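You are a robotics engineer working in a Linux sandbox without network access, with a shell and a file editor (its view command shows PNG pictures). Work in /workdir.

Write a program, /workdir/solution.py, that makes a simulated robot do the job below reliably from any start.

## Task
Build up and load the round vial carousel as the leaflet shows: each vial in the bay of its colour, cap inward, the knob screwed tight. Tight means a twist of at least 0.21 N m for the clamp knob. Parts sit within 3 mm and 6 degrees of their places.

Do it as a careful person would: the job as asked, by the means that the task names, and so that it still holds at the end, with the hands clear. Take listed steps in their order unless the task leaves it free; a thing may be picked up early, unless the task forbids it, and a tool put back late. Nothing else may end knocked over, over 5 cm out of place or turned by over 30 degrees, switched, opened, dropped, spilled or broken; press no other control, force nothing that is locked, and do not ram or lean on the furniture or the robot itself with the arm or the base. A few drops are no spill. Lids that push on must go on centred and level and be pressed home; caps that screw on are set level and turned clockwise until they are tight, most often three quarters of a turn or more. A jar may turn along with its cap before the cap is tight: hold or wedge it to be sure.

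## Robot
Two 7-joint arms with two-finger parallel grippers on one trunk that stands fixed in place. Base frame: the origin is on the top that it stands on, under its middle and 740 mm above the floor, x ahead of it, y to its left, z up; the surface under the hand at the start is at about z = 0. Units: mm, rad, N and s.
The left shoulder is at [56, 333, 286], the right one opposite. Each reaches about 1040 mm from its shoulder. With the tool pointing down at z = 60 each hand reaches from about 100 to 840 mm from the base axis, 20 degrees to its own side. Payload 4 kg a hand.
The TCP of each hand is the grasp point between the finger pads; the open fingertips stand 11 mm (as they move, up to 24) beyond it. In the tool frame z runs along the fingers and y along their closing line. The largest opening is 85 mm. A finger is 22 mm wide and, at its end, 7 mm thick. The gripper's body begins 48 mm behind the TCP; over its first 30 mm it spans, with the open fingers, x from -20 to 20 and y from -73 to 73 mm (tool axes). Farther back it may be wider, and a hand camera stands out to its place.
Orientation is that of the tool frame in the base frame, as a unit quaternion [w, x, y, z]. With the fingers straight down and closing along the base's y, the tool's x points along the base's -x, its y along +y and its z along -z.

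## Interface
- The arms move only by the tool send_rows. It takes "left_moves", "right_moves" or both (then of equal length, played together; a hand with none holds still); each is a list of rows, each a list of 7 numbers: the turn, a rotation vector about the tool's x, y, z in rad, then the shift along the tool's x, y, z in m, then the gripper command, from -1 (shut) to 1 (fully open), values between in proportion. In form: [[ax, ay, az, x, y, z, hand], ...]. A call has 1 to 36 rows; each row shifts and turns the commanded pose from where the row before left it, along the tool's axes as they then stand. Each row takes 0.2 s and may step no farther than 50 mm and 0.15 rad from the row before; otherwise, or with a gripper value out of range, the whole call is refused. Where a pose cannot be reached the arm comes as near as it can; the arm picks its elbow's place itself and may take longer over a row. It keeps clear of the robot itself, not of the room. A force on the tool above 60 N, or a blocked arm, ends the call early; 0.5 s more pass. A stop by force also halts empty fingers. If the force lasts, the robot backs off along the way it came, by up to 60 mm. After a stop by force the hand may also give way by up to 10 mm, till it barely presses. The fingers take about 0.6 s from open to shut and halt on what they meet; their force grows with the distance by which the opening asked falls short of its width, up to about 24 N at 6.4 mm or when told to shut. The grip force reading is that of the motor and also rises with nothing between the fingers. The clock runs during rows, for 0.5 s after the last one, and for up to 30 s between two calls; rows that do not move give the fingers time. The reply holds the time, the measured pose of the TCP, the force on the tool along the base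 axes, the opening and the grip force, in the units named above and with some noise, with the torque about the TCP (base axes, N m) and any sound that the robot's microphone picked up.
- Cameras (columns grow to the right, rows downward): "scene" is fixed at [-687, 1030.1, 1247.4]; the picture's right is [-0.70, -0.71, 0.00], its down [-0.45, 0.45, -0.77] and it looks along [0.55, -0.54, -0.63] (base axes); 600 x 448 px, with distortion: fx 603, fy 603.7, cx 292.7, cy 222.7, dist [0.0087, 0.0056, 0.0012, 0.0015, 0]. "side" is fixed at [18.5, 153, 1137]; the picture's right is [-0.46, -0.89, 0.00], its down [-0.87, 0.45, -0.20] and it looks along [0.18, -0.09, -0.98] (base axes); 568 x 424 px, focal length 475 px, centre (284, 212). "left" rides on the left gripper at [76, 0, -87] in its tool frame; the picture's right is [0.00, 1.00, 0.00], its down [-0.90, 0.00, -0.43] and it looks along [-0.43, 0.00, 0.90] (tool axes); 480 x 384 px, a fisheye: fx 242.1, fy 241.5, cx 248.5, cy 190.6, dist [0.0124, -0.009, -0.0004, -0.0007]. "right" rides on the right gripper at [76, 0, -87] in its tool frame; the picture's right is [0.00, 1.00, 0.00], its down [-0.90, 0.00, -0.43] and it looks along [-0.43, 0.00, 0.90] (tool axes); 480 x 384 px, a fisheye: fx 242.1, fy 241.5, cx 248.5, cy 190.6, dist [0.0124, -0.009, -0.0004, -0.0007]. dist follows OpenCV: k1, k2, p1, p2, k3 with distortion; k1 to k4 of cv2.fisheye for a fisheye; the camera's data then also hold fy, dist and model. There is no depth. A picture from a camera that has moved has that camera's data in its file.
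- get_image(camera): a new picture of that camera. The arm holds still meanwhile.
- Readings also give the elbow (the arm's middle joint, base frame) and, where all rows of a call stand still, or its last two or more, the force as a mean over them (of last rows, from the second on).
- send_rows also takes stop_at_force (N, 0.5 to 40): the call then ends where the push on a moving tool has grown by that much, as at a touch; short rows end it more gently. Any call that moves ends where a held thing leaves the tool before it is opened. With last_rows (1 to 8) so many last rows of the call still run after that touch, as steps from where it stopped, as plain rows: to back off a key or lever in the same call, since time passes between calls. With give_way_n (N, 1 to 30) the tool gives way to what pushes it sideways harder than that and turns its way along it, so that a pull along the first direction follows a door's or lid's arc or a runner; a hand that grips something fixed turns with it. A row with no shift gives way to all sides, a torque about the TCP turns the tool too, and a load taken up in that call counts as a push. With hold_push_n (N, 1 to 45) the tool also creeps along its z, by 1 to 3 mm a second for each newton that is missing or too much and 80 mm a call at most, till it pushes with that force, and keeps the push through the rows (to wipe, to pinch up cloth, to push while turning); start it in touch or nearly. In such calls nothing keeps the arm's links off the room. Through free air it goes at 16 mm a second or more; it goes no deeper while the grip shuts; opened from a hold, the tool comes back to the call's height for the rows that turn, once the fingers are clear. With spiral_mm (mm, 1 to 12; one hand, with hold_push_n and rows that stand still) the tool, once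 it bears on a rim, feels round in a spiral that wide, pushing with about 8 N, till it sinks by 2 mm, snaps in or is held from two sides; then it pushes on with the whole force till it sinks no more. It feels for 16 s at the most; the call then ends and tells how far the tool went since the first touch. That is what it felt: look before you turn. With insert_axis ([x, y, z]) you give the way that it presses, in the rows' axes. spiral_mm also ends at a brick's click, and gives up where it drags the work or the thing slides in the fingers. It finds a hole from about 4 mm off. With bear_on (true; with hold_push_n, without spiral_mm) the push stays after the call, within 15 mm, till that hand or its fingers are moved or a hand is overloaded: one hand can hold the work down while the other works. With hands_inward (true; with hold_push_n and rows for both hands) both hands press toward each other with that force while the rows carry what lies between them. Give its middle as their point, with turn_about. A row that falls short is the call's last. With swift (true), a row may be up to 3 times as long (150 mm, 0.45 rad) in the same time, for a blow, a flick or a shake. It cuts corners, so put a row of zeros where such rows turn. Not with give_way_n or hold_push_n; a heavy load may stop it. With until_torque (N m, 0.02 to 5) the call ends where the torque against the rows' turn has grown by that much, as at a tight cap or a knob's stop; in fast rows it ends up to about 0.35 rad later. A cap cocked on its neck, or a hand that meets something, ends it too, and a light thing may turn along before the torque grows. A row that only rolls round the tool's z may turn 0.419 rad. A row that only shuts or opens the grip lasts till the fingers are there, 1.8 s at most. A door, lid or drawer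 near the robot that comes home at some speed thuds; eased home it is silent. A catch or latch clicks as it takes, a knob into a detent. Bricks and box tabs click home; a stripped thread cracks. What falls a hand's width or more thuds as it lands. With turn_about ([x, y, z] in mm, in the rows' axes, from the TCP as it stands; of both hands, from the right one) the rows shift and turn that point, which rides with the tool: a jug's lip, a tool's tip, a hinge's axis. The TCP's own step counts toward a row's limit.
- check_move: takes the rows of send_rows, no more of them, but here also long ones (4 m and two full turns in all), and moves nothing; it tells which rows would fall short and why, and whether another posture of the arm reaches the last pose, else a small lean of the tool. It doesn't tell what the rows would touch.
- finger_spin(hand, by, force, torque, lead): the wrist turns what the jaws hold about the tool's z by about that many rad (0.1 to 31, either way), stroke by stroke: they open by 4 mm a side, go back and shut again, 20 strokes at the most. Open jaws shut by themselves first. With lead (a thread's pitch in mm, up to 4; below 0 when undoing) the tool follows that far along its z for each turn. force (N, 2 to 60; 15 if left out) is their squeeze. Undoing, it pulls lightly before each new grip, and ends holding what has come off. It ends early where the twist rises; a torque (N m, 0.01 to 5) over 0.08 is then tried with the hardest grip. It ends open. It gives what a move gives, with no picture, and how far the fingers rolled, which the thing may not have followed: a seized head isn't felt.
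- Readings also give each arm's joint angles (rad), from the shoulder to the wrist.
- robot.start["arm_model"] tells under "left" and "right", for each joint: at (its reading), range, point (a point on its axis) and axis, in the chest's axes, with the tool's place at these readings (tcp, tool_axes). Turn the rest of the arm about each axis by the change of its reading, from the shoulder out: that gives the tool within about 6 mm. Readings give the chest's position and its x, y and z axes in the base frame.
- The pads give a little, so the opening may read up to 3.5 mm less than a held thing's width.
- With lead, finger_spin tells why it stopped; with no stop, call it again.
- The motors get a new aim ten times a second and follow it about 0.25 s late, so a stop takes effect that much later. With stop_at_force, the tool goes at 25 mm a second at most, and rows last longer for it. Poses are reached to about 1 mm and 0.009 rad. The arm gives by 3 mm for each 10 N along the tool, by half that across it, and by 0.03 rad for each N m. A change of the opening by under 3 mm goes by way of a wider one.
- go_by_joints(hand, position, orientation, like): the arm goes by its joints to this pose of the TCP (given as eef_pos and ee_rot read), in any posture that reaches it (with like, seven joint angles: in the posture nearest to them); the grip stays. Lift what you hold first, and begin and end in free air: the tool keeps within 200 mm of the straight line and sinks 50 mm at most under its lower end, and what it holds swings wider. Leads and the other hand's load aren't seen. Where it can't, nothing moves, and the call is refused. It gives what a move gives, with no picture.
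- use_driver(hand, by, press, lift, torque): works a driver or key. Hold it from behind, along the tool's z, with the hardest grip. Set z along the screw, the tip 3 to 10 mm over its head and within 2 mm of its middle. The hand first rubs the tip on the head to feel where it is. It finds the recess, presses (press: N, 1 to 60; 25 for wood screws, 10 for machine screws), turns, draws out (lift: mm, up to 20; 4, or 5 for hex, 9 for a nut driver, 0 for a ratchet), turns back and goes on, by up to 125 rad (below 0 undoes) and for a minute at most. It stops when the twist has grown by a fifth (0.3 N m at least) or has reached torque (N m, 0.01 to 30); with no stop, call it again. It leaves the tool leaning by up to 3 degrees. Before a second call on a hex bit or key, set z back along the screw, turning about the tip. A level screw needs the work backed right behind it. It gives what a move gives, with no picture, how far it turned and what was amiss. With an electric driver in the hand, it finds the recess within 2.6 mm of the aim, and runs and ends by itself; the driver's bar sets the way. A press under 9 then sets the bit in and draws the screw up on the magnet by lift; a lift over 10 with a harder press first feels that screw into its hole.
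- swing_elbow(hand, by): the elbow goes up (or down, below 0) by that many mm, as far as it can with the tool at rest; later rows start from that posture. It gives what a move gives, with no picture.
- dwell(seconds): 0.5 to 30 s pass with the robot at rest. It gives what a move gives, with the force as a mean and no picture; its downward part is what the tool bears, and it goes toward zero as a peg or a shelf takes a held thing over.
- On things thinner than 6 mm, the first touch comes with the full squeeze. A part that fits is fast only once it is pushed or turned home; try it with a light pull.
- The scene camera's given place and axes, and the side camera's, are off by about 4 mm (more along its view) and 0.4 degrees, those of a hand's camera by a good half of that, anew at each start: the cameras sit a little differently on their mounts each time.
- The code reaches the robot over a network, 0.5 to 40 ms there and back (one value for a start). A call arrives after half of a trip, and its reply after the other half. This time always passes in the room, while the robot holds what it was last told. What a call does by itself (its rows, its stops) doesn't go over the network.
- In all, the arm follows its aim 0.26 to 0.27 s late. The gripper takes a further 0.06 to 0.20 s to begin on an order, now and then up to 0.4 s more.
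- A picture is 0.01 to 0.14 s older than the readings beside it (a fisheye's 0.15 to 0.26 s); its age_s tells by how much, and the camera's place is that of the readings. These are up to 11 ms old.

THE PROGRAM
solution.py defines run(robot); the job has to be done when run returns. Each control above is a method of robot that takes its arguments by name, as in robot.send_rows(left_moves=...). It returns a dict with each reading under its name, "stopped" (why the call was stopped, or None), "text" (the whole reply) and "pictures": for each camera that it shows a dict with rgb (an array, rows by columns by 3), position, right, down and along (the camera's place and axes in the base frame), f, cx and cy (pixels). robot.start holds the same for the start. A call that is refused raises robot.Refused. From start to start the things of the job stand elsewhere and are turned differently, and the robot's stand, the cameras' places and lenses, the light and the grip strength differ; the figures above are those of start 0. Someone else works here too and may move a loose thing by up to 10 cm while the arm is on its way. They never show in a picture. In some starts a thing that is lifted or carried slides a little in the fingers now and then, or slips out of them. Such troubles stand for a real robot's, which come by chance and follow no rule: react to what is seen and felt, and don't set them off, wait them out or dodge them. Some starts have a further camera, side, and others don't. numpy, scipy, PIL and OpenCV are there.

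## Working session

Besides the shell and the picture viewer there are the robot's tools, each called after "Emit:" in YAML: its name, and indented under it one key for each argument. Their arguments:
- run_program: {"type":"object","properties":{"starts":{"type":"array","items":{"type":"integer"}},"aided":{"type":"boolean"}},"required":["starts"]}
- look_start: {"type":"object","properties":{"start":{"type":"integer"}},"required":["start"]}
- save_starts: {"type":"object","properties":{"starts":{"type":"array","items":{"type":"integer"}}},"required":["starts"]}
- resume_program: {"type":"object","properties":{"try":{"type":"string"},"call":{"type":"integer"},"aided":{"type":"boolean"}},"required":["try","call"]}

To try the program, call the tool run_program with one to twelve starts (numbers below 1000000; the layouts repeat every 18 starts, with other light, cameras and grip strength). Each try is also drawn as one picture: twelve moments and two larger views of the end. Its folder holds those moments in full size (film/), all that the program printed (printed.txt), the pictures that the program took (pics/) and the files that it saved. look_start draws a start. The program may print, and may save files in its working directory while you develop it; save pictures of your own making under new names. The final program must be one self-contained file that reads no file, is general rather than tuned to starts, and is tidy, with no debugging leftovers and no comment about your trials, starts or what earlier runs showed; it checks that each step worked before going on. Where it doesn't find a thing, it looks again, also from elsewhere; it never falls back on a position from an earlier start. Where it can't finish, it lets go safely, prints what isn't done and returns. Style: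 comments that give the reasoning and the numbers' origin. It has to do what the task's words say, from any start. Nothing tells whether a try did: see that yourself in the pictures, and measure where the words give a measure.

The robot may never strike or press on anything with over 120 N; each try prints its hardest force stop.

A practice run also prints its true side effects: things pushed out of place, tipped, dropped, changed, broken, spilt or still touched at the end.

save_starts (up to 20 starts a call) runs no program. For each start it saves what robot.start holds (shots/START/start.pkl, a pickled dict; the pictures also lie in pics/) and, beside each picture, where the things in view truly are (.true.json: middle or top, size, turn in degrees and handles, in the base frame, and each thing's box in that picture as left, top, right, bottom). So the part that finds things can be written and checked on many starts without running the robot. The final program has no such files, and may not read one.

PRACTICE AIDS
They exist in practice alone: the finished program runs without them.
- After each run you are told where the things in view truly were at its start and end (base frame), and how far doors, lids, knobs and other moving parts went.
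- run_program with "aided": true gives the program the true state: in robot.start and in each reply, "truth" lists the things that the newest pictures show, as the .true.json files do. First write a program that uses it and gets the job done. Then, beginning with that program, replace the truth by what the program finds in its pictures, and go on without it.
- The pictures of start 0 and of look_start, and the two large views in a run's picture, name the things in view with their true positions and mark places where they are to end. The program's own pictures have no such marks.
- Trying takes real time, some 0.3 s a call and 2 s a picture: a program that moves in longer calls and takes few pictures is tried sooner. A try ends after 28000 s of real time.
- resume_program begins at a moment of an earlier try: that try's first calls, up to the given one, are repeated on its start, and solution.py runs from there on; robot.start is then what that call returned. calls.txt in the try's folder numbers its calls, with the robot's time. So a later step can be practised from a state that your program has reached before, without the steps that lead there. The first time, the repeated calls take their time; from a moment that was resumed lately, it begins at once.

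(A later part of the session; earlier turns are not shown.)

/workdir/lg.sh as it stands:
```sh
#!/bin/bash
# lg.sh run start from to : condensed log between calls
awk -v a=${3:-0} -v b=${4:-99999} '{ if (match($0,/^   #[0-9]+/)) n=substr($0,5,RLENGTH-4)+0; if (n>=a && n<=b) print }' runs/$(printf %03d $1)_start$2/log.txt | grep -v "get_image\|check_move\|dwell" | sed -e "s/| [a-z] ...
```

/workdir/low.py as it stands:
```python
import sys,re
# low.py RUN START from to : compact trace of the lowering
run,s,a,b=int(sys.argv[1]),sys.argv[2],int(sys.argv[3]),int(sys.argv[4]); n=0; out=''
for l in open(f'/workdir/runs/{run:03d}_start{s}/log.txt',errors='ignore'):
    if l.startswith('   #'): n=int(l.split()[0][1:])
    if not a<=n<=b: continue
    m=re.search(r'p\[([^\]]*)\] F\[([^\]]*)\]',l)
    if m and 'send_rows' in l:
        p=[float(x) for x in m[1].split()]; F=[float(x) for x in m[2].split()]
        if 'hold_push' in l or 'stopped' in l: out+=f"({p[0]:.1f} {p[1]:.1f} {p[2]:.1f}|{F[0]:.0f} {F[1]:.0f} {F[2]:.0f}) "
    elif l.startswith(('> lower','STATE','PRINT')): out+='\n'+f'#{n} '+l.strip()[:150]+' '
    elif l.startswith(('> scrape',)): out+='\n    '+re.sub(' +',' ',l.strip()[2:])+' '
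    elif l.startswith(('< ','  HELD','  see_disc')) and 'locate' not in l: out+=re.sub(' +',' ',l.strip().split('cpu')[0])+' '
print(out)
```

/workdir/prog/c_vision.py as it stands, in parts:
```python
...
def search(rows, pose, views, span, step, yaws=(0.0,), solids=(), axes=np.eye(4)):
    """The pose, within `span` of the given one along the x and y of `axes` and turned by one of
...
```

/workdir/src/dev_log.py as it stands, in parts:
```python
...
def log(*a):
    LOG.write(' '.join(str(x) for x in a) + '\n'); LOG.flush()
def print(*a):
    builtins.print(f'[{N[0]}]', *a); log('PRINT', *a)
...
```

```bash
cd /workdir && W=220 ./lg.sh 21 6 245 275; echo; W=220 ./lg.sh 21 14 555 640 | grep -v " go p" | head -70
```

```text
 #245 t484 {R3} p[249.8 30.3 126.5] F[ 0. -1. 0.2] T[-2. 2. 1.] w16.9 g0.0
 #246 t490 go p[302.2 333.5 112.2] F[-1.3 0.5 0.1] T[ 1. -1. -3.] w16.9 g0.0
< locate fin [303.2 352.6 5. -91.3] = ([304.6 353.8 5. -90.7] 0.67)
 #250 t492 {R4} p[304.1 341.9 76.9] F[-0.1 0.4 0.2] T[-1. 0. -1.] w16.9 g0.0
< locate fin [303.2 352.6 5. -91.3] = ([305. 353.9 5. -91.2] 0.71)
> reach_in right G(w3 [ 5. -0. 38.8] z[-0.2 0. -1. ]) [304.9 348.9 43.8 -91.2]~169 24.13
 #253 t496 {R10, f6} p[304.8 349. 44.2] F[-0.5 -0.3 0.4] T[-2. 1. 4.] w16.9 g0.0
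 #254 t497 {R3} p[304.5 349.1 44.3] F[-1.5 0.3 0.4] T[3. 4. 3.] w2.8 g34.7
 #255 t498 {R3} p[305.3 349.3 56.2] F[-1. 0.2 0.1] T[ 2. 4. -8.] w2.8 g34.8
 #256 t500 {R5} p[305. 348.5 105.3] F[-0.9 1.2 0. ] T[ 1. -1. -1.] w0.0 g32.0
PRINT Trouble: the fin has slipped
> recover the fin has slipped
> look_round [305. 348.5 0. ] 
 #258 t502 go p[304.7 348.6 105.3] F[ 0.1 -0.2 -0.5] T[2. 3. 6.] w0.0 g31.8 | stopped the held thing left the tool
PRINT Trouble: the right arm did not arrive: stopped the held thing left the tool
 #259 t506 go p[ 593. -279.8 225.8] F[-0.8 -0.5 0.2] T[1. 4. 1.] w0.0 g32.1
 #260 t510 go p[ 208. -584.7 257.7] F[ 0.5 -0.6 -0.4] T[-1. 0. 3.] w0.0 g31.9
 #261 t522 go p[344.6 331.6 144.3] F[-0.5 0.1 -0.2] T[-1. -2. 2.] w10.6 g0.0
 #264 t534 go p[305.8 346.4 150.8] F[0.2 1.1 0.2] T[3. 1. 2.] w10.6 g0.0
 #267 t537 go p[306.6 347.8 151. ] F[ 0. -0.3 0. ] T[-3. -1. 1.] w10.6 g0.1
 #270 t542 go p[305.4 350.3 150.3] F[ 0.6 -0.5 -0.1] T[2. 0. 0.] w10.6 g0.0
< spot fin = (0.91 [304. 351.9 4.1 -91. ]~1)
 #273 t564 go p[346.6 334.2 126.1] F[-0.5 -0.2 0.3] T[ 3. -4. -1.] w10.6 g0.1

< locate fin [233.6 355.8 5. -90.2] = ([234.6 357.3 5. -90. ] 0.82)
 #557 t1470 {R4} p[233.5 344.7 77.6] F[0.7 0.1 0. ] T[ 0. 0. -1.] w16.5 g0.1
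< locate fin [233.6 355.8 5. -90.2] = ([234.5 355.9 5. -90.5] 0.68)
> reach_in right G(w3 [ 5. 0. 38.8] z[-0.2 0. -1. ]) [234.5 350.9 43.8 89.5]~169 24.13
 #560 t1474 {R10, f6} p[235.2 351.9 44.1] F[-0.1 0.4 -0.1] T[ 0. 0. -1.] w16.5 g0.0
 #561 t1475 {R3} p[235. 351.7 43.9] F[-1.3 0.7 0.9] T[1. 2. 2.] w2.9 g39.0
 #562 t1477 {R4} p[235.3 350.9 56.5] F[ 0.7 0.1 -0.6] T[ 0. 1. -7.] w2.9 g38.9
 #563 t1478 {R5} p[234.6 351.8 106.8] F[-0.3 -0.4 0.2] T[-2. -2. -1.] w4.4 g0.2
> fit right fin at the pink bay
PRINT Trouble: the right arm did not arrive: stopped the held thing left the tool
> recover the right arm did not arrive: stopped the held thing left the tool
> look_round [235.5 348.4 0. ] 
< spot fin = (1.01 [233.1 355.6 5.1 -90.2]~9)
< spot fin = (0.81 [234.2 354.8 5.4 -90. ]~7)
< look_round = ((0.81 fin[234.2 354.8 5.4 -90. ]~7))
FALLEN fin[234.2 354.8 5.4 -90. ]~7 middle [236.3 354.9 22.2] truth ('bay fin', [236.0, 356.0, 22.0], -90.0, 7)
STATE 592 t1562 Move(fin[234.2 354.8 5.4 -90. ]~7 right G(w3 [ 5. -0. 38.8] z[-0.2 0. -1. ]) cost 1.8 -> fin at the pink bay)
> close_on right fin[234.2 354.8 5.4 -90. ]~7 G(w3 [ 5. -0. 38.8] z[-0.2 0. -1. ])
 #594 t1579 {R3} p[ 208. -583.8 257.3] F[0.4 0.3 0.1] T[-3. 0. -1.] w16.6 g0.1
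< locate fin [234.2 354.8 5.4 -90. ]~7 = ([234.9 359. 5.4 -89.2]~7 0.78)
 #600 t1592 {R4} p[243.3 347.2 77.9] F[-0.6 -0.7 -0.8] T[1. 1. 1.] w16.6 g0.1
< locate fin [234.2 354.8 5.4 -90. ]~7 = ([234.8 355.3 5.4 -89.6]~7 0.81)
> reach_in right G(w3 [ 5. -0. 38.8] z[-0.2 0. -1. ]) [239.8 350.6 43.9 -91.1]~167 24.13
 #603 t1595 {R10, f6} p[238.6 350.9 44.1] F[ 0.7 0.1 -0.5] T[ 1. -1. -1.] w16.6 g0.0
 #604 t1596 {R3} p[238.5 350.9 44. ] F[-0.5 0.6 0.3] T[-1. 0. 1.] w2.9 g38.2
 #605 t1598 {R4} p[238.8 352.4 57. ] F[ 0.5 -0.1 -0.6] T[ 1. -6. 0.] w2.9 g38.6
 #606 t1599 {R5} p[238.6 351.3 106.9] F[ 0.6 0.4 -1.2] T[4. 1. 3.] w2.9 g38.5
> fit right fin at the pink bay
 HELD fin off [-0.6 0.3 -0.7] tilt 1 yaw 0
 see_disc True [352.6 63.3 0. 0.4]
> lower right fin at the pink bay 0
 #611 t1615 {R1} p[249.5 27.3 104.3] F[-0.9 0.1 -0.1] T[-1. 0. -2.] w2.9 g39.0
 #612 t1617 {R5, f5} p[249.4 27.2 80.7] F[-0.2 1.2 -0.8] T[3. 2. 1.] w2.9 g38.6
 #613 t1619 {R12, f3.5} p[249.5 26.8 72. ] F[-0.5 -1.5 0.3] T[-1. 1. 1.] w2.9 g38.7 | row 9 TOUCH
 #614 t1621 {R6, push4.0} p[249.9 26.7 71.8] F[ 0.6 -1.2 5.4] T[-4. 19. 5.] w2.9 g38.6 
> scrape right [-0. 1. -0.] 4.50
 #615 t1623 {R8, push4.0} p[249.8 26.8 71.9] F[-0.1 -1. 2.9] T[-2. 13. 0.] w2.9 g38.8 
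 #616 t1625 {R8, push4.0} p[249.7 27.8 72. ] F[-1.6 -1.1 4.5] T[-3. 14. 4.] w2.9 g38.4 
 #617 t1627 {R8, push4.0} p[249.8 29.3 68.4] F[ 0. -0.1 0. ] T[-2. -4. 3.] w2.9 g38.0 
< scrape = True
> scrape right [-1. -0. 0.] 8
 #618 t1629 {R8, push4.0} p[249. 29.6 67.2] F[ 0.5 -0.6 3. ] T[ 1. -14. 3.] w2.9 g38.9 
 #619 t1632 {R8, push4.0} p[248.3 29.2 67.1] F[ 0.9 -0.7 2.6] T[ -1. -14. -3.] w2.9 g38.9 
 #620 t1633 {R7, push4.0} p[247.5 29.2 66.9] F[ 0.1 -0.4 3. ] T[ 0. -14. 1.] w2.9 g38.6 
 #621 t1636 {R8, push4.0} p[245.8 29.2 62.1] F[-0.6 -0.7 2.3] T[-1. 9. 0.] w2.9 g39.3 
< scrape = True
 #622 t1638 {R12, push4.0} p[247.7 29.5 60.3] F[0.8 0.6 3.5] T[ 3. 13. 4.] w2.9 g38.7 
 #623 t1640 {R6, push7.0} p[247.7 29.6 60.1] F[ 1.4 -0.5 8.6] T[-3. 26. -2.] w2.9 g38.1 
< lower = True
> let_go right
 #624 t1642 {R3} p[247.7 29.5 60.1] F[ 0.8 -0.1 0.2] T[-3. -3. 1.] w10.8 g0.1
 #625 t1644 {R5} p[242.8 29.1 81.4] F[ 0. -0.6 0.1] T[ 0. 2. -2.] w10.8 g0.0
 #626 t1645 {R4} p[234.2 29.2 125.7] F[0. 0.9 0.1] T[-1. -3. 1.] w10.8 g0.1
STATE 626 t1645 Move(fin[267.5 355.8 5. -89.8] right G(w3 [ 5. -0. 38.8] z[-0.2 0. -1. ]) cost 0.4 -> fin at the pink bay)
> close_on right fin[267.5 355.8 5. -89.8] G(w3 [ 5. -0. 38.8] z[-0.2 0. -1. ])
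 #627 t1646 {R3} p[234. 29.3 125.6] F[ 0.1 -0.3 0.1] T[-3. 4. 2.] w16.8 g0.0
< locate fin [267.5 355.8 5. -89.8] = ([270. 356.9 5. -90.2] 0.71)
 #632 t1662 {R4} p[270.3 344.7 77.4] F[-0.1 -0.8 0.1] T[ 0. -3. -1.] w16.8 g0.0
< locate fin [267.5 355.8 5. -89.8] = ([269.7 356.3 5. -89.9] 0.80)
> reach_in right G(w3 [ 5. -0. 38.8] z[-0.2 0. -1. ]) [269.7 351.3 43.8 -89.9]~169 24.13
 #635 t1666 {R10, f6} p[269.2 352.2 43.5] F[-0.5 0.3 -1. ] T[ 0. -1. -3.] w16.8 g0.1
 #636 t1668 {R3} p[268.9 352.4 43.7] F[-1.5 0.8 0.3] T[3. 6. 1.] w2.6 g38.5
 #637 t1669 {R3} p[269.9 351.2 54.8] F[ 0.4 -0.3 -0.4] T[2. 3. 0.] w2.6 g38.7
 #638 t1670 {R5} p[270.2 351.9 105.3] F[-0.6 -0.1 -0.7] T[ 2. -2. -1.] w2.6 g38.7
> fit right fin at the pink bay
```

```bash
cd /workdir && python3 low.py 21 6 415 452 | cut -c1-700; python3 low.py 21 7 435 475 | cut -c1-700; python3 low.py 21 16 330 365 | cut -c1-700
```

```text
(221.3 59.7 62.0|1 2 4) (221.3 58.5 62.0|0 3 5) (221.3 58.4 62.1|1 3 3) (221.0 57.4 62.1|0 5 3) < scrape = True  (221.0 59.6 60.0|0 3 4) (221.0 59.7 59.9|-0 1 7) < lower = False  HELD end stop off [ 1.4 -0.2 -2.5] tilt 1 yaw 0 see_disc True [352.3 62.5 0. 2. ] 
#423 > lower  right end stop at the pink bay 1 (220.8 60.0 67.7|0 -1 0) (220.4 60.9 67.5|2 -1 5) 
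    scrape right [1. 0. 0.] 4.50 (220.6 60.8 67.5|0 -0 4) (220.9 61.0 67.5|-1 0 3) (221.6 60.5 67.6|-2 -0 3) (221.8 60.6 67.6|-2 -1 4) (221.8 60.7 67.6|-2 -0 4) (221.9 60.8 67.7|-4 -0 4) < scrape = False  < lower = False  HELD end stop off [ 1.7 -0.3 -3.8] tilt 5 yaw 0 see_disc True [352.4 62.6 0. 2. ] 
#436 > lower  right end stop at the pink bay 2 (220.7 55.7 70.7|3 1 -0) (220.9 56.0 66.5|2 2 1) 
    scrape right [1. 0. 0.] 4.50 (220.8 56.6 62.0|0 2 4) < scrape = True  
    scrape right [ 0. -1. 0.] 8 (220.8 56.1 62.1|-2 2 4) (220.8 55.9 62.0|0 4 5) (220.8 54.4 62.1|1 4 4) (220.8 54.3 62.1|-0 3 4) (220.8 53.3 62.2|2 5 4) (220.9 52.9 62.2|1 5 4) (220.9 52.9 62.2|0 5 4) (220.8 52.2 62.1|1 6 3) < scrape = True  (221.0 54.2 60.2|0 5 2) (221.0 54.4 60.0|-0 3 6) < lower = False  
#452 PRINT Trouble: the end stop at the pink bay would not go in 
HELD end stop off [-4.8 -0.4 -2.7] tilt 6 yaw 0 see_disc True [352.3 162.2 0. 0.8] 
#452 > lower  left end stop at the purple bay 0 (484.9 154.2 96.3|0 0 1) (484.9 154.0 96.2|0 -0 4) < lower = False  HELD end stop off [-5. -0.3 -2.8] tilt 1 yaw 0 see_disc True [352.1 162.3 0. 0.9] 
#458 > lower  left end stop at the purple bay 1 (484.6 150.2 96.5|0 0 1) (484.8 149.9 96.3|0 0 5) < lower = False  HELD end stop off [-4.8 0.3 -2.8] tilt 1 yaw 0 see_disc True [352.4 162.2 0. 0.8] 
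#464 > lower  left end stop at the purple bay 2 (484.8 157.2 72.3|-0 1 1) (484.9 157.1 72.3|-0 0 2) 
    scrape left [-1. -0. 0.] 4.50 (484.3 157.3 72.1|-1 -1 6) (483.0 157.0 72.1|-1 0 6) (482.2 157.1 72.3|1 0 3) (481.1 157.5 72.1|1 0 3) (480.5 157.1 72.0|1 -0 4) (479.7 157.2 72.0|1 0 3) < scrape = False  < lower = False  
#475 PRINT Trouble: the end stop at the purple bay would not go in 
(355.0 -67.1 61.2|-0 1 4) (355.2 -67.0 61.2|-1 0 4) (355.4 -67.1 61.0|-2 1 4) (355.9 -67.2 61.1|-2 0 2) (356.7 -67.3 61.0|-4 -0 2) (357.5 -67.3 61.2|-3 1 5) (358.7 -67.2 61.2|-3 1 2) (358.8 -67.2 61.2|-4 0 4) (359.7 -67.3 61.3|-3 1 2) < scrape = False  < lower = False  HELD end stop off [ 0.3 -0.6 -1.5] tilt 5 yaw 0 see_disc True [353. 63.3 0. 2.1] 
#341 > lower  right end stop at the orange bay 1 (356.8 -67.8 67.0|-0 -0 0) (356.5 -68.0 67.0|-1 3 4) 
    scrape right [-0. 1. 0.] 4.50 (356.6 -67.9 67.0|-0 1 2) (356.8 -67.8 66.9|0 0 4) (356.7 -67.2 66.7|1 -1 4) (356.8 -66.9 66.7|-0 -1 3) (356.7 -66.9 66.7|0 -2 4) (356.7 -66.7 66.7|1 -2 4) < scrape = False  < lower = False  HELD end stop off [ 1.1 0.5 -2.5] tilt 5 yaw 0 see_disc True [352.8 63.1 0. 2.1] 
#354 > lower  right end stop at the orange bay 2 (361.8 -70.0 71.1|1 -1 1) (362.1 -70.0 70.9|0 1 4) 
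    scrape right [-0. 1. 0.] 4.50 (361.3 -69.0 70.9|1 -1 3) (361.5 -67.8 70.8|1 -0 6) (361.7 -67.6 70.9|-0 -0 2) (361.7 -66.8 70.7|-0 -2 6) (361.5 -65.8 70.9|-1 -1 3) (361.7 -64.2 70.7|1 0 4) < scrape = False  < lower = False  
#365 PRINT Trouble: the end stop at the orange bay would not go in 
```

```bash
cd /workdir && python3 low.py 21 21 362 401 | cut -c1-700; python3 low.py 21 21 520 558 | cut -c1-700; grep -c "> lower" runs/021_start*/log.txt; grep -h "> lower" runs/021_start*/log.txt | awk '{print $4, $NF}' | sort | uniq -c
```

```text
HELD end stop off [ 0.5 0.1 -4.5] tilt 2 yaw 0 see_disc True [350.6 114.3 0. -0. ] 
#366 > lower  right end stop at the orange bay 0 (346.1 -17.1 73.2|0 1 -0) (345.7 -17.2 73.2|2 1 3) 
    scrape right [0. 1. 0.] 4.50 (345.7 -17.1 73.2|0 0 3) (345.6 -16.7 73.1|0 -1 4) (345.5 -16.3 72.8|0 -1 4) (345.4 -16.0 72.8|0 -1 5) (345.5 -15.6 73.2|1 -2 3) (345.5 -15.6 73.2|-1 -4 3) < scrape = False  < lower = False  HELD end stop off [ 0.7 -0.1 -3.2] tilt 4 yaw 0 see_disc True [350.7 114.2 0. -0. ] 
#379 > lower  right end stop at the orange bay 1 (341.2 -18.8 97.1|0 -0 1) (341.2 -17.8 96.8|0 0 3) < lower = False  HELD end stop off [ 0.9 0.1 -3.7] tilt 4 yaw 0 see_disc True [350.5 114.2 0. -0. ] 
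#385 > lower  right end stop at the orange bay 2 (348.1 -16.8 74.6|-0 1 0) (347.8 -16.2 65.8|-3 0 2) 
    scrape right [ 1. -0. 0.] 8 (348.6 -16.5 65.8|-3 1 3) (349.4 -16.5 65.8|-2 -0 3) (350.1 -16.6 65.9|-4 -1 3) (350.6 -16.7 65.9|-4 -0 2) (351.0 -16.4 66.1|-4 -0 5) (352.0 -16.5 65.9|-4 -0 3) (352.6 -16.7 66.0|-4 -0 4) (352.7 -16.7 66.0|-5 -1 4) (353.6 -16.5 66.0|-6 -0 4) < scrape = True  (351.7 -17.1 64.5|-3 -0 4) (351.8 -17.1 64.4|-4 -0 6) < lower = False  
#401 PRINT Trouble: the end stop at the orange bay would not go in 
HELD end stop off [ 0.1 0.2 -2.5] tilt 0 yaw 0 see_disc True [353.9 113.5 0. 2.3] 
#524 > lower  left end stop at the pink bay 0 (222.6 108.0 69.2|1 -0 0) (222.7 107.5 69.1|0 1 3) 
    scrape left [1. 0. 0.] 4.50 (222.9 107.3 69.0|-1 1 3) (223.3 107.5 69.0|-2 -1 3) (224.0 107.1 69.0|-2 -0 3) (224.1 107.2 69.0|-3 -1 3) (224.1 107.3 69.0|-4 -1 3) (224.4 107.4 69.0|-6 -2 4) < scrape = True  
    scrape left [ 0. -1. 0.] 8 (224.4 107.3 68.9|-5 1 4) (224.4 107.2 68.9|-7 0 3) (224.4 106.6 68.8|-6 0 4) (224.2 106.0 68.6|-5 0 1) (224.3 104.1 66.4|-6 0 1) < scrape = True  (224.2 107.1 61.0|-6 1 3) (224.2 107.1 60.9|-7 1 7) < lower = False  HELD end stop off [-0.6 -0.2 -4.7] tilt 1 yaw 0 see_disc True [354. 113.8 0. 2.3] 
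#544 > lower  left end stop at the pink bay 1 (222.1 109.2 92.5|-0 1 0) (222.7 109.0 92.4|-1 0 3) < lower = False  HELD end stop off [-0.4 -0.1 -4.1] tilt 5 yaw 0 see_disc True [353.9 113.9 0. 2.2] 
#550 > lower  left end stop at the pink bay 2 (223.3 105.2 71.6|1 0 -1) (223.0 104.6 64.7|2 -2 1) 
    scrape left [ 0. -1. 0.] 8 (222.8 104.3 62.7|4 1 4) < scrape = True  (222.5 107.7 61.2|2 0 2) (222.6 107.6 61.1|1 -0 6) < lower = False  
#558 PRINT Trouble: the end stop at the pink bay would not go in 
runs/021_start12/log.txt:19
runs/021_start13/log.txt:19
runs/021_start14/log.txt:20
runs/021_start15/log.txt:22
runs/021_start16/log.txt:22
runs/021_start17/log.txt:19
runs/021_start21/log.txt:26
runs/021_start22/log.txt:22
runs/021_start5/log.txt:21
runs/021_start6/log.txt:22
runs/021_start7/log.txt:26
runs/021_start8/log.txt:21
     12 collar 0
     53 end 0
     11 end 1
      9 end 2
     96 fin 0
      4 fin 1
      2 fin 2
     12 knob 0
     12 orange 0
     12 pink 0
     12 purple 0
     12 spider 0
     12 teal 0
```

```bash
cd /workdir && cat > t36.py <<'E'
import re,glob,numpy as np
for f in sorted(glob.glob('runs/02[01]_start*/log.txt')):
    st='';seen=False
    for l in open(f,errors='ignore'):
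        if l.startswith('STATE'): st=l;seen=False
        if 'HELD' in l and not seen:
            seen=True
            m=re.search(r'HELD (.*) off \[(.*)\] tilt (\S+) yaw (\S+)',l); o=np.array(m[2].split(),float)
            if np.linalg.norm(o)>2.3:
                z=re.findall(r'z\[([^\]]*)\]',st)[-1]
                print(f[5:16],st.split()[1],m[1],o,'tilt',m[3],'yaw',m[4],'toolz',z.split())
E
python3 t36.py
```

```text
020_start12 68 fin [ 0.1  0.3 -4. ] tilt 1 yaw 0 toolz ['0.', '0.', '-1.']
020_start12 191 fin [ -0.2  -0.3 -10.7] tilt 0 yaw 0 toolz ['0.', '0.', '-1.']
020_start3/ 262 fin [ 2.9 -0.4  0.2] tilt 0 yaw 0 toolz ['-0.2', '0.', '-1.']
020_start3/ 484 end stop [ 2.5 -0.5 -4.3] tilt 1 yaw 89 toolz ['-0.4', '0.', '-0.9']
021_start12 95 fin [-0.2  0.5 -3.9] tilt 0 yaw 0 toolz ['0.', '0.', '-1.']
021_start12 254 fin [ 0.8  0.2 -3.6] tilt 1 yaw 0 toolz ['0.2', '0.', '-1.']
021_start13 487 orange vial [-2.8 -0.4 -0.1] tilt 90 yaw 1 toolz ['0.', '0.', '-1.']
021_start15 100 fin [ 4.8 -0.1 -0.4] tilt 0 yaw 0 toolz ['0.', '0.', '-1.']
021_start21 347 end stop [ 0.5  0.1 -4.5] tilt 2 yaw 0 toolz ['-0.4', '0.', '-0.9']
021_start21 509 end stop [ 0.1  0.2 -2.5] tilt 0 yaw 0 toolz ['0.', '0.', '-1.']
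021_start22 75 fin [-0.6  0.2 -3.2] tilt 0 yaw 0 toolz ['0.', '0.', '-1.']
021_start22 474 end stop [-3.4  0.4  0.4] tilt 0 yaw 0 toolz ['0.2', '0.', '-1.']
021_start5/ 47 fin [-0.2 -0.5 -4. ] tilt 0 yaw 0 toolz ['0.', '0.', '-1.']
021_start5/ 394 end stop [ 0.2 -0.3 -3.5] tilt 0 yaw 0 toolz ['0.', '0.', '-1.']
021_start7/ 374 end stop [-2.5 -0.3 -3.7] tilt 1 yaw 0 toolz ['-0.6', '0.', '-0.8']
021_start7/ 434 end stop [-4.8 -0.4 -2.7] tilt 6 yaw 0 toolz ['-0.7', '0.', '-0.7']
```

```bash
cd /workdir && cat prog/c_vision.py
```

```text
# ---------------------------------------------------------------------------------------------
# Pictures, and fitting the edges of a known shape to them
# ---------------------------------------------------------------------------------------------

def sample(image, pixels):
    """The image's values at an array of (column, row), interpolated."""
    places = pixels.astype(np.float32).reshape(-1, pixels.shape[-2], 2)
    values = cv2.remap(image, places, None, cv2.INTER_LINEAR, borderMode=cv2.BORDER_REPLICATE)
    return values.reshape(pixels.shape[:-1] + image.shape[2:])


def edge_field(image, blur):
    """The strength and the direction of an image's edges, as two vectors. The first has twice
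    their angle, so that it does not matter which side is the brighter; the second points to it."""
    logs = cv2.GaussianBlur(np.log(image + 20), (0, 0), blur)
    slope = np.gradient(logs, axis=1) + 1j * np.gradient(logs, axis=0)
    lie, rise = (slope ** 2).sum(-1), slope.sum(-1) / math.sqrt(3)
    strength = np.sqrt(np.abs(lie)) + 1e-6
    scale = strength + 0.06 / blur  # any clear edge counts about the same
    lie, rise = lie / (strength * scale), rise / scale
    return np.dstack([lie.real, lie.imag, rise.real, rise.imag]).astype(np.float32)


class View:
    """One picture with its camera. `given` is where the robot says the camera is, `pose` is that
    corrected by the calibration, and `blocks` are the solids of the hand that carries it.

    A shade is (log red/green, log blue/green, log green). Taken relative to the bare table's, it
    is free of the camera's cast and of the light's strength.
    """

    def __init__(self, picture, mount=np.eye(4), table=np.zeros(3), blocks=()):
        self.given = np.eye(4)
        self.given[:3] = np.array([picture[k] for k in ("right", "down", "along", "position")]).T
        self.pose, self.table, self.blocks = self.given @ mount, table, list(blocks)
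        self.focal = np.array([picture["f"], picture.get("fy", picture["f"])])
        self.middle = np.array([picture["cx"], picture["cy"]])
        self.fisheye = picture.get("model") == "fisheye"
        self.bend = picture.get("dist", (0, 0, 0, 0))
        self.image = cv2.GaussianBlur(np.asarray(picture["rgb"], np.float32), (0, 0), 0.6)
        logs = np.log(self.image + 8)  # the 8 keeps the grain in dark places small
        tint = cv2.GaussianBlur(logs[..., ::2] - logs[..., 1:2], (0, 0), 0.6)
        self.shades = np.dstack([tint, logs[..., 1]])

    @property
    def eye(self):
        return self.pose[:3, 3]

    def project(self, points):
        local = (points - self.eye) @ self.pose[:3, :3]
        off = length(local[..., :2]) + 1e-9
        if self.fisheye:
            angle, terms = np.arctan2(off, local[..., 2]), self.bend[:4]
        else:  # the fixed cameras serve only for a first guess, so two terms are enough
            angle, terms = np.minimum(off / np.maximum(local[..., 2], 1), 2), self.bend[:2]
        radius = angle * np.polyval([*terms[::-1], 1], angle ** 2)
        return self.middle + self.focal * local[..., :2] * (radius / off)[..., None]

    def sees(self, points, solids=(), margin=1.0):
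        """Which points lie in the picture (a fisheye's ends 1.08 rad off its axis), unhidden."""
        pixels = self.project(points)
        inside = ((pixels > 3) & (pixels < np.array(self.image.shape[1::-1]) - 4)).all(-1)
        if self.fisheye:
            inside &= length(pixels - self.middle) < 1.08 * self.focal[0]
        inside[inside] = ~hidden(self.blocks + list(solids), points[inside], self.eye, margin)
        return inside

    def shade(self, points):
        return sample(self.shades, self.project(points)) - self.table

    def worth(self, points):
        """How much this view counts at points of a level face: more where its pixels are fine."""
        sight = self.eye - points
        density = self.focal[0] ** 2 * sight[..., 2] / length(sight) ** 3  # pixels a square mm
        return np.minimum(density, 1.0) ** 2

    def outline(self, rows):
        """Where edge points lie in the picture, and the direction to the right of their edges."""
        pixels = self.project(rows[:, :3])
        along = self.project(rows[:, :3] + 0.5 * rows[:, 3:6]) - pixels
        return pixels, along[:, ::-1] * (-1, 1) / (length(along)[:, None] + 1e-9)

    def edges(self, rows, reach):
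        """The strongest edge within `reach` pixels across each point of an outline: where it
        is, the outline's normal in the picture, and whether there was one."""
        pixels, across = self.outline(rows)
        along = across[:, ::-1] * (1, -1)
        steps = np.arange(-reach - 0.75, reach + 0.76, 0.25)
        line = pixels[:, None] + across[:, None] * steps[:, None]
        profile = sum(sample(self.image, line + k * along[:, None]) for k in (-1, 0, 1)) / 3
        rise = profile[:, 4:] - profile[:, :-4]
        slope = length(rise) * (rise.sum(-1) * rows[:, 13:] >= 0)
        top = slope.argmax(1)
        row, at = np.arange(len(top)), np.clip(top, 1, slope.shape[1] - 2)
        before, peak, after = (slope[row, at + k] for k in (-1, 0, 1))
        offset = steps[at + 2] + (before - after) / 8 / np.minimum(before - 2 * peak + after, -1e-6)
        # The grain makes slopes of up to 4 grey levels a pixel, and more in bright places.
        found = (top == at) & (peak > 4 + 0.02 * profile.mean((1, 2)))
        return pixels + across * offset[:, None], across, found


def edge(start, end, normal, other=None, smooth=False, spacing=3.0, dark=0):
    """Points along an edge, as rows of (point, tangent, the two faces' normals, smooth, dark).
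    A smooth edge shows only as an outline; `dark` is 1 or -1 where the edge's left or right side
    is known to be the darker. Corners are left out, since they blur."""
    start, end = np.array(start, float), np.array(end, float)
    size = length(end - start)
    tangent, inset = (end - start) / size, min(1.2, size / 2)
    count = max(1, round((size - 2 * inset) / spacing))
    other = normal if other is None else other
    return [np.r_[start + tangent * (inset + (size - 2 * inset) * (k + 0.5) / count),
                  tangent, normal, other, smooth, dark] for k in range(count)]


def marking(corners, z, spacing=3.0, dark=0):
    """The outline, anticlockwise, of a patch or a hole in a face that looks up."""
    return [row for a, b in zip(corners, corners[1:] + corners[:1])
            for row in edge((*a, z), (*b, z), (0, 0, 1), spacing=spacing, dark=dark)]


def prism(corners, low, high, smooth=False, spacing=3.0, ends=(0, 1)):
    """The edges of an upright prism whose corners are given anticlockwise."""
    rows, ring = [], np.array(corners, float)
    sides = np.roll(ring, -1, 0) - ring
    normals = np.c_[sides[:, 1], -sides[:, 0], np.zeros(len(ring))] / length(sides)[:, None]
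    for k, (a, b) in enumerate(zip(ring, ring + sides)):
        for end in ends:
            z = (low, high)[end]
            rows += edge((*a, z), (*b, z), normals[k], (0, 0, 2 * end - 1), spacing=spacing)
        rows += edge((*a, low), (*a, high), normals[k], normals[k - 1], smooth, spacing)
    return rows


def rectangle(x, y):
    return [(x[0], y[0]), (x[1], y[0]), (x[1], y[1]), (x[0], y[1])]


def circle(radius, count=24):
    return [(radius * math.cos(a), radius * math.sin(a)) for a in np.arange(count) * 2 * PI / count]


def rounded_square(half, radius):
    return [((half - radius) * sx + radius * math.cos(a), (half - radius) * sy + radius * math.sin(a))
            for k, (sx, sy) in enumerate(((1, 1), (-1, 1), (-1, -1), (1, -1)))
            for a in (k + np.array([0, 0.5, 1])) * PI / 2]


def placed(pose, rows):
    """Rows of edge points, moved by a pose."""
    rows = np.array(rows)
    directions = [rows[:, k:k + 3] @ pose[:3, :3].T for k in (3, 6, 9)]
    return np.c_[carry(pose, rows[:, :3]), np.hstack(directions), rows[:, 12:]]


def facing(rows, eye):
    """Which edge points can be seen from the eye, as far as their own faces go."""
    sight = eye - rows[:, :3]
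    one, two = ((rows[:, k:k + 3] * sight).sum(1) > 0 for k in (6, 9))
    end_on = np.abs((rows[:, 3:6] * sight).sum(1)) > 0.96 * length(sight)
    return np.where(rows[:, 12] > 0, one != two, one | two) & ~end_on


def visible(rows, pose, view, solids=()):
    """Those of a shape's edge points that the view shows when the shape has this pose."""
    there = placed(pose, rows)
    return rows[facing(there, view.eye) & view.sees(there[:, :3], solids)]


def match(rows, pose, view, reach):
    """The points of a shape that have an edge of the picture nearby, with that edge."""
    if not len(rows):
        return np.zeros((0, 3)), np.zeros((0, 2)), np.zeros((0, 2))
    pixels, across, found = view.edges(placed(pose, rows), reach)
    return rows[found, :3], pixels[found], across[found]


def misfit(matched, pose, view):
    points, pixels, across = matched
    return ((view.project(carry(pose, points)) - pixels) * across).sum(1)


def search(rows, pose, views, span, step, yaws=(0.0,), solids=(), axes=np.eye(4)):
    """The pose, within `span` of the given one along the x and y of `axes` and turned by one of
    `yaws` about their z, whose edges lie best on the views' edges; and how well, from 0 to 1."""
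    ticks = np.arange(-round(span / step), round(span / step) + 1) * step
    offsets = np.array([(x, y, 0) for x in ticks for y in ticks]) @ axes[:3, :3].T
    turned = [about(pose[:3, 3], twist(np.r_[0, 0, 0, yaw * axes[:3, 2]])) @ pose for yaw in yaws]
    totals, counts = np.zeros((len(yaws), len(offsets))), np.full((len(yaws), 1), 5.0)
    for view in views:
        pixel = length(pose[:3, 3] - view.eye) / view.focal[0]
        edges = edge_field(view.image, max(0.7, 0.6 * step / pixel))
        for k, guess in enumerate(turned):
            there = placed(guess, rows)
            there = there[facing(there, view.eye) & view.sees(there[:, :3], solids)]
            there = there[::len(there) // 250 + 1]
            if len(there):
                across, dark = view.outline(there)[1], there[:, 13:]
                angle = 2 * np.arctan2(across[:, 1], across[:, 0])
                wanted = np.c_[np.c_[np.cos(angle), np.sin(angle)] * (dark == 0), across * dark]
                values = sample(edges, view.project(there[:, :3] + offsets[:, None]))
                totals[k] += (values * wanted).sum((1, 2))
                counts[k] += len(there)
    k, best = np.unravel_index((totals / counts).argmax(), totals.shape)
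    return shift(*offsets[best]) @ turned[k], (totals / counts)[k, best]


ON_TABLE = (3.0, 3.0, 0, 0, 0, 0.1)  # a thing at rest can only shift sideways and turn


def refine(rows, pose, views, solids=(), slack=ON_TABLE, axes=np.eye(4), reach=2.0):
    """Fit a pose that is right to about `reach` pixels. `slack` tells how far it may plausibly be
    off in each shift and turn, along `axes` and about the middle of the shape.
    Gives the pose, the share of visible points that lie on an edge, and their number."""
    slack = np.array(slack, float)
    free = slack > 0
    frame = shift(*carry(pose, rows[:, :3]).mean(0) - axes[:3, 3]) @ axes
    rest = inverse(frame) @ pose
    shown = [visible(rows, pose, view, solids) for view in views]

    def posed(change):
        vector = np.zeros(6)
        vector[free] = change * slack[free]
        return frame @ twist(vector) @ rest

    def misfits(change):
        guess = posed(change)
        return np.concatenate([misfit(m, guess, v) for m, v in zip(matches, views)] + [0.3 * change])

    change = np.zeros(free.sum())
    for near in (*np.arange(reach, 1.5, -1.0), 1.25, 1.25):
        matches = [match(r, posed(change), view, near) for r, view in zip(shown, views)]
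        change = least_squares(misfits, change, loss="cauchy", f_scale=max(0.4, near / 4), xtol=1e-4).x
    count = sum(len(r) for r in shown)
    on_edge = (np.abs(misfits(change)[:-len(change)]) < 0.8).sum()
    return posed(change), on_edge / max(count, 1), count
```

```bash
cd /workdir && cat prog/f_xfallen.py && cat t28.py t29.py
```

```text
# ---------------------------------------------------------------------------------------------
# Finding a part that has fallen and may lie any way
# ---------------------------------------------------------------------------------------------

LEVELS = np.arange(3.0, 100, 6.0)  # the heights at which edges are looked for
BINS = 12                          # the directions that are told apart
TUMBLED = (3.0, 3.0, 4.0, 0.15, 0.15, 0.1)  # how far such a part may be from where it is first guessed
FOUND = 0.58   # a match that rates this high is the part itself
LIKELY = 0.47  # other things, such as the leaflet's print, rate up to this


def freshness(view, known, solids):
    """A picture that is 1, except on the edges of what is known: an edge there tells nothing."""
    mask, rows = np.ones(view.image.shape[:2], np.float32), visible(known, np.eye(4), view, solids)
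    ends = view.project(rows[:, None, :3] + rows[:, None, 3:6] * [[-2.5], [2.5]])
    cv2.polylines(mask, np.round(ends).astype(np.int32), False, 0, 2)
    return mask


def evidence(kind, views, masks, plan, solids):
    """How well the views agree on a new edge, for each direction, level and every second place of
    the plan. One more entry after the directions tells how well they agree on the kind's shade."""
    directions = np.array(circle(1, BINS), np.float32).T
    volume = []
    for places in map(plan.at, LEVELS):
        layers, coarse = [], places[::2, ::2]
        for view, mask in zip(views, masks):
            pixels = view.project(places)
            edges = np.maximum(edge_field(sample(view.image, pixels), 0.6)[..., :2] @ directions, 0)
            edges = cv2.dilate(np.minimum(edges, 0.5 + 0.5 * sample(mask, pixels)[..., None]), None)[::2, ::2]
            layer = np.dstack([edges, kind.likeness(view.shade(coarse), upright=False)])
            layers.append(np.where(view.sees(coarse, margin=3)[..., None], layer, 0.3))
        doubters = np.sort(layers, 0)[:(len(views) + 1) // 2]
        volume.append(doubters.mean(0) * (distance_to(solids, coarse) > -3)[..., None])
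    return np.moveaxis(np.array(volume), -1, 0)


def attitudes(kind):
    """The ways a part can be tipped, about 15 degrees apart, less those that look the same."""
    for tilt in np.arange(7 if kind in (STOP, COLLAR, SPIDER) else 13) * PI / 12:
        if kind.axle:
            yield turn("y", tilt - PI / 2 * (kind.axle == "x"))
        else:
            count = max(1, 4 * round(6 * math.sin(tilt)) // kind.ways)
            yield from turn("y", tilt) @ turn("z", np.arange(count) * 2 * PI / kind.ways / count)


def propose_fallen(kind, volume, plan, count):
    """The poses that have the most evidence. The part's outline from above is laid over the
    volume at every place at once, by adding up shifted copies of the volume."""
    cell = np.array([LEVELS[1] - LEVELS[0], 2 * plan.step, 2 * plan.step])
    edges = placed(shift(*-kind.middle), np.unique(kind.edges, axis=0))
    reach = length(edges[:, :3]).max()
    pad = np.ceil(reach / cell).astype(int) + 1
    volume = np.pad(np.round(100 * volume).astype(np.int16), [(0, 0), *zip(pad, pad)])
    shape, strides = volume.shape[1:], np.array(volume.strides[1:]) // volume.itemsize
    volume, first = volume.reshape(BINS + 1, -1), pad @ strides
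    yaws = np.linspace(0, 2 * PI, math.ceil(PI * reach / plan.step / 1.5), endpoint=False)
    found = []
    for attitude in attitudes(kind):
        rows = placed(attitude, edges)
        start = first + max(0, int(-rows[:, 2].min() / cell[0] - 1)) * strides[0]  # not through the table
        rows = rows[facing(rows, np.array([0, 0, 400.0])) & (np.abs(rows[:, 5]) < 0.8)]
        extent = len(np.unique(np.round(rows[:, :2] / 6), axis=0))  # a long outline is rarely met by chance
        rows = rows[::len(rows) // 40 + 1]
        inside = carry(attitude, kind.core - kind.middle)[np.linspace(0, len(kind.core) - 1, 10).astype(int)]
        places = carry(turn("z", yaws), np.r_[rows[:, :3], inside])[..., [2, 0, 1]]
        offsets = np.round(places / cell).astype(int) @ strides + start
        bins = np.round((np.arctan2(rows[:, 4], -rows[:, 3]) - yaws[:, None]) / PI * BINS).astype(int) % BINS
        bins = np.c_[bins, np.full((len(yaws), len(inside)), BINS)]
        for yaw, *terms in zip(yaws, bins, offsets):
            score = np.zeros(volume.shape[1] - first - start, np.int16)
            for entry, offset in zip(*terms):
                score += volume[entry, offset:offset + len(score)]
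            z, x, y = (np.unravel_index(start + score.argmax(), shape) - pad) * cell + (LEVELS[0], *plan.corner)
            found.append(((score.max() / bins.shape[1] - 40) * math.sqrt(extent), (x, y, yaw, z), attitude))
    poses, outlines, marks = [], [], kind.edges[::len(kind.edges) // 12, :3]
    for _, place, attitude in sorted(found, key=first_of, reverse=True):
        pose = flat(*place) @ attitude @ shift(*-kind.middle)
        outline = carry(pose @ kind.likes, marks)
        if all(length(outline - other).mean(-1).min() > 8 for other in outlines):
            poses.append(pose)
            outlines.append(outline[0])
        if len(poses) == count:
            break
    return poses


def outline_share(kind, pose, views, masks, solids):
    """The share of a part's outline that lies on new edges; less if little of it is in sight."""
    hits, count = 0.0, 8.0 * len(views)
    for view, mask in zip(views, masks):
        rows = placed(pose, visible(np.unique(kind.edges, axis=0), pose, view, solids))
        if len(rows):
            wanted, (pixels, _, found) = view.project(rows[:, :3]), view.edges(rows, 1.25)
            fresh = 0.15 + 0.85 * sample(mask, wanted)
            hits, count = hits + fresh[found & (length(pixels - wanted) < 0.8)].sum(), count + fresh.sum()
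    return hits / count


def rating_of(kind, pose, views, masks, solids):
    """That share, less if the shade is wrong."""
    core = carry(pose, kind.core)
    likeness = [kind.likeness(view.shade(core), upright=False)[view.sees(core, solids)] for view in views]
    return outline_share(kind, pose, views, masks, solids) * min(1.0, 1.3 * np.hstack([0, *likeness]).mean())


def laid_flat(kind, pose, solids):
    """The pose with the nearest face level and resting on what is under it, if there is one nearby."""
    axis = pose[:3, np.abs(pose[2, :3]).argmax()]
    tip = np.cross(axis * np.sign(axis[2]), (0, 0, 1))
    tip *= math.asin(length(tip)) / (length(tip) + 1e-9)
    pose = about(carry(pose, kind.middle[None])[0], twist(np.r_[0, 0, 0, tip])) @ pose
    rises = np.arange(-6, 6, 0.1)
    free = distance_to(solids, carry(pose, kind.edges[:, :3]) + rises[:, None, None] * (0, 0, 1)).min(1) > -0.05
    return shift(z=rises[free.argmax()]) @ pose if free[-1] and not free[0] else None


def fit_fallen(kind, pose, views, masks, solids):
    """Fit a part in all six freedoms; gives its rating and its pose. Pictures tell a tilt only to
    about 5 degrees, so the part is taken to lie flat if that looks nearly as good."""
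    for reach in (4.0, 2.0):  # twice, since the first fit may bring other edges into sight
        pose = refine(np.unique(kind.edges, axis=0), pose, views, solids, TUMBLED, reach=reach)[0]
    fits = [(rating_of(kind, pose, views, masks, solids), pose)]
    pose = laid_flat(kind, pose, solids)
    if pose is not None:
        pose = refine(kind.edges, pose, views, solids)[0]
        fits.append((1.12 * rating_of(kind, pose, views, masks, solids), pose))
    return max(fits, key=first_of)


def hollow(pose, views):
    """Above 0 if the views show the knob's hole in its underside, below 0 if they show none.
    The hole's log brightness is 0.5 under that of the ring round it, the dome's middle 0.1 at most."""
    hole, ring = (carry(pose, np.array([(*p, 0) for p in circle(radius, 12)])) for radius in (2, 9))
    return sum((view.shade(ring) - view.shade(hole))[:, 2].mean() - 0.25 for view in views
               if (pose[:3, 3] - view.eye) @ pose[:3, 2] > 0.25 * length(pose[:3, 3] - view.eye))


def right_way_up(kind, pose, views):
    """Of the poses that have the same outline, the true one or else the most upright.
    End stops and the collar have no top or bottom."""
    poses = [pose, pose @ kind.flips[0]] if kind in (STOP, COLLAR, KNOB) else [pose]
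    if kind is KNOB:
        return max(poses, key=lambda pose: hollow(pose, views))
    return max((pose @ like for pose in poses for like in kind.likes), key=lambda same: same[2, 2])


from lab import *
KINDS={k.name:k for k in PARTS+[RACK,LEAFLET]}
def state(run,s,n):
    ST=pickle.load(open(f'/workdir/runs/{run:03d}_start{s}/states.pkl','rb')); st=ST[max(k for k in ST if k<=n)]
    m=Mock(globals(),s if s<18 else 0); c=Cell(m); seats=sum(c.steps,[])
    c.disc,c.corner,c.fixed,c.cradle=st['disc'],st['corner'],st['fixed'],st['cradle']
    c.things=[Thing(KINDS[n],p,None if k is None else seats[k],f) for n,p,k,f in st['things']]
    c.border=st.get('border',c.disc[1,3]-385); S=shots(run,s); first=min(ST); c.views=[]
    for a,v in zip(c.arms,st['arms']): a.mount,a.table=v[2:]
    for k in sorted(S)[:14]:
        if k<=first:
            a=c.arms[S[k]['side']=='left']; c.views.append(shotview({**S[k],'table':a.table},a.mount))
    for a in c.arms: a.readings.update(m.set(a.side,drawn_in(a.side,MIRROR[a.side]*PI/3,0)))
    return c
def views(run,s,a,b):
    S=shots(run,s); return [shotview(S[k]) for k in S if a<=k<=b]
def desc(kind,p):
    return f'{carry(p,kind.middle[None])[0].round(1)} yaw {np.degrees(yaw_of(p)):.0f} tilt {np.degrees(np.arccos(np.clip(p[2,2],-1,1))):.0f}'
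if __name__=='__main__':
    c=state(20,5,117); V=views(20,5,129,140); M=c.masks(V); S=c.solids(); ims=[]
    mid=shift(452.3,315.8,31)@turn('z',np.radians(61.2))
    for f in (np.eye(4),turn('z',PI),turn('x',PI),turn('y',PI)):
        r,p=fit_fallen(FIN,mid@f@shift(z=-17),V,M,S); print(round(r,2),desc(FIN,p))
    for v in V: v.image=255*(v.rgb/255.)**0.7; ims.append(crop(v,(452,316,31),60,4))
    save('a',mont(ims,4))
from t28 import *
from multiprocessing import Pool
def inspections(run,s):
    n=0; out=[]; a=None
    for l in open(f'/workdir/runs/{run:03d}_start{s}/log.txt',errors='ignore'):
        if l.startswith('   #'): n=int(l.split()[0][1:])
        if l.startswith('> inspect'): a=n
        if 'see_disc' in l and a is not None: out.append((run,s,a,n)); a=None
    return out
def one(args):
    run,s,a,b=args; c=state(run,s,a); V=views(run,s,a+1,b); c.see_disc(V); out=f'{s} #{a} {len(V)} views\n'
    for seat in sum(c.steps,[]):
        part=next((t for t in c.things if t.seat is seat),None); P=c.disc@seat.pose
        if not part and seat not in c.due(): continue
        M=c.masks(V,part); S=c.solids(part)
        p=refine(seat.kind.edges,P,V,S,(1.5,1.5,1.5,0.03,0.03,0.03))[0]; r=rating_of(seat.kind,p,V,M,S)
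        d=(Thing(seat.kind,p).middle-Thing(seat.kind,P).middle)@P[:3,:3]
        out+=f"{'' if part else '!'}{seat.kind.name[:2]} {r:.2f}"
        if part and seat.kind.ways==1:
            q=refine(seat.kind.edges,P@turn('z',PI),V,S,(1.5,1.5,1.5,0.03,0.03,0.03))[0]; out+=f'/{rating_of(seat.kind,q,V,M,S):.2f}'
        if part and length(d)>1.2: out+=str(d.round(1))
        out+=' '
    return out
if __name__=='__main__':
    run=int(sys.argv[1]); J=[j for s in sys.argv[2:] for j in inspections(run,int(s))]
    for r in Pool(2).imap(one,J): print(r,flush=True)
```

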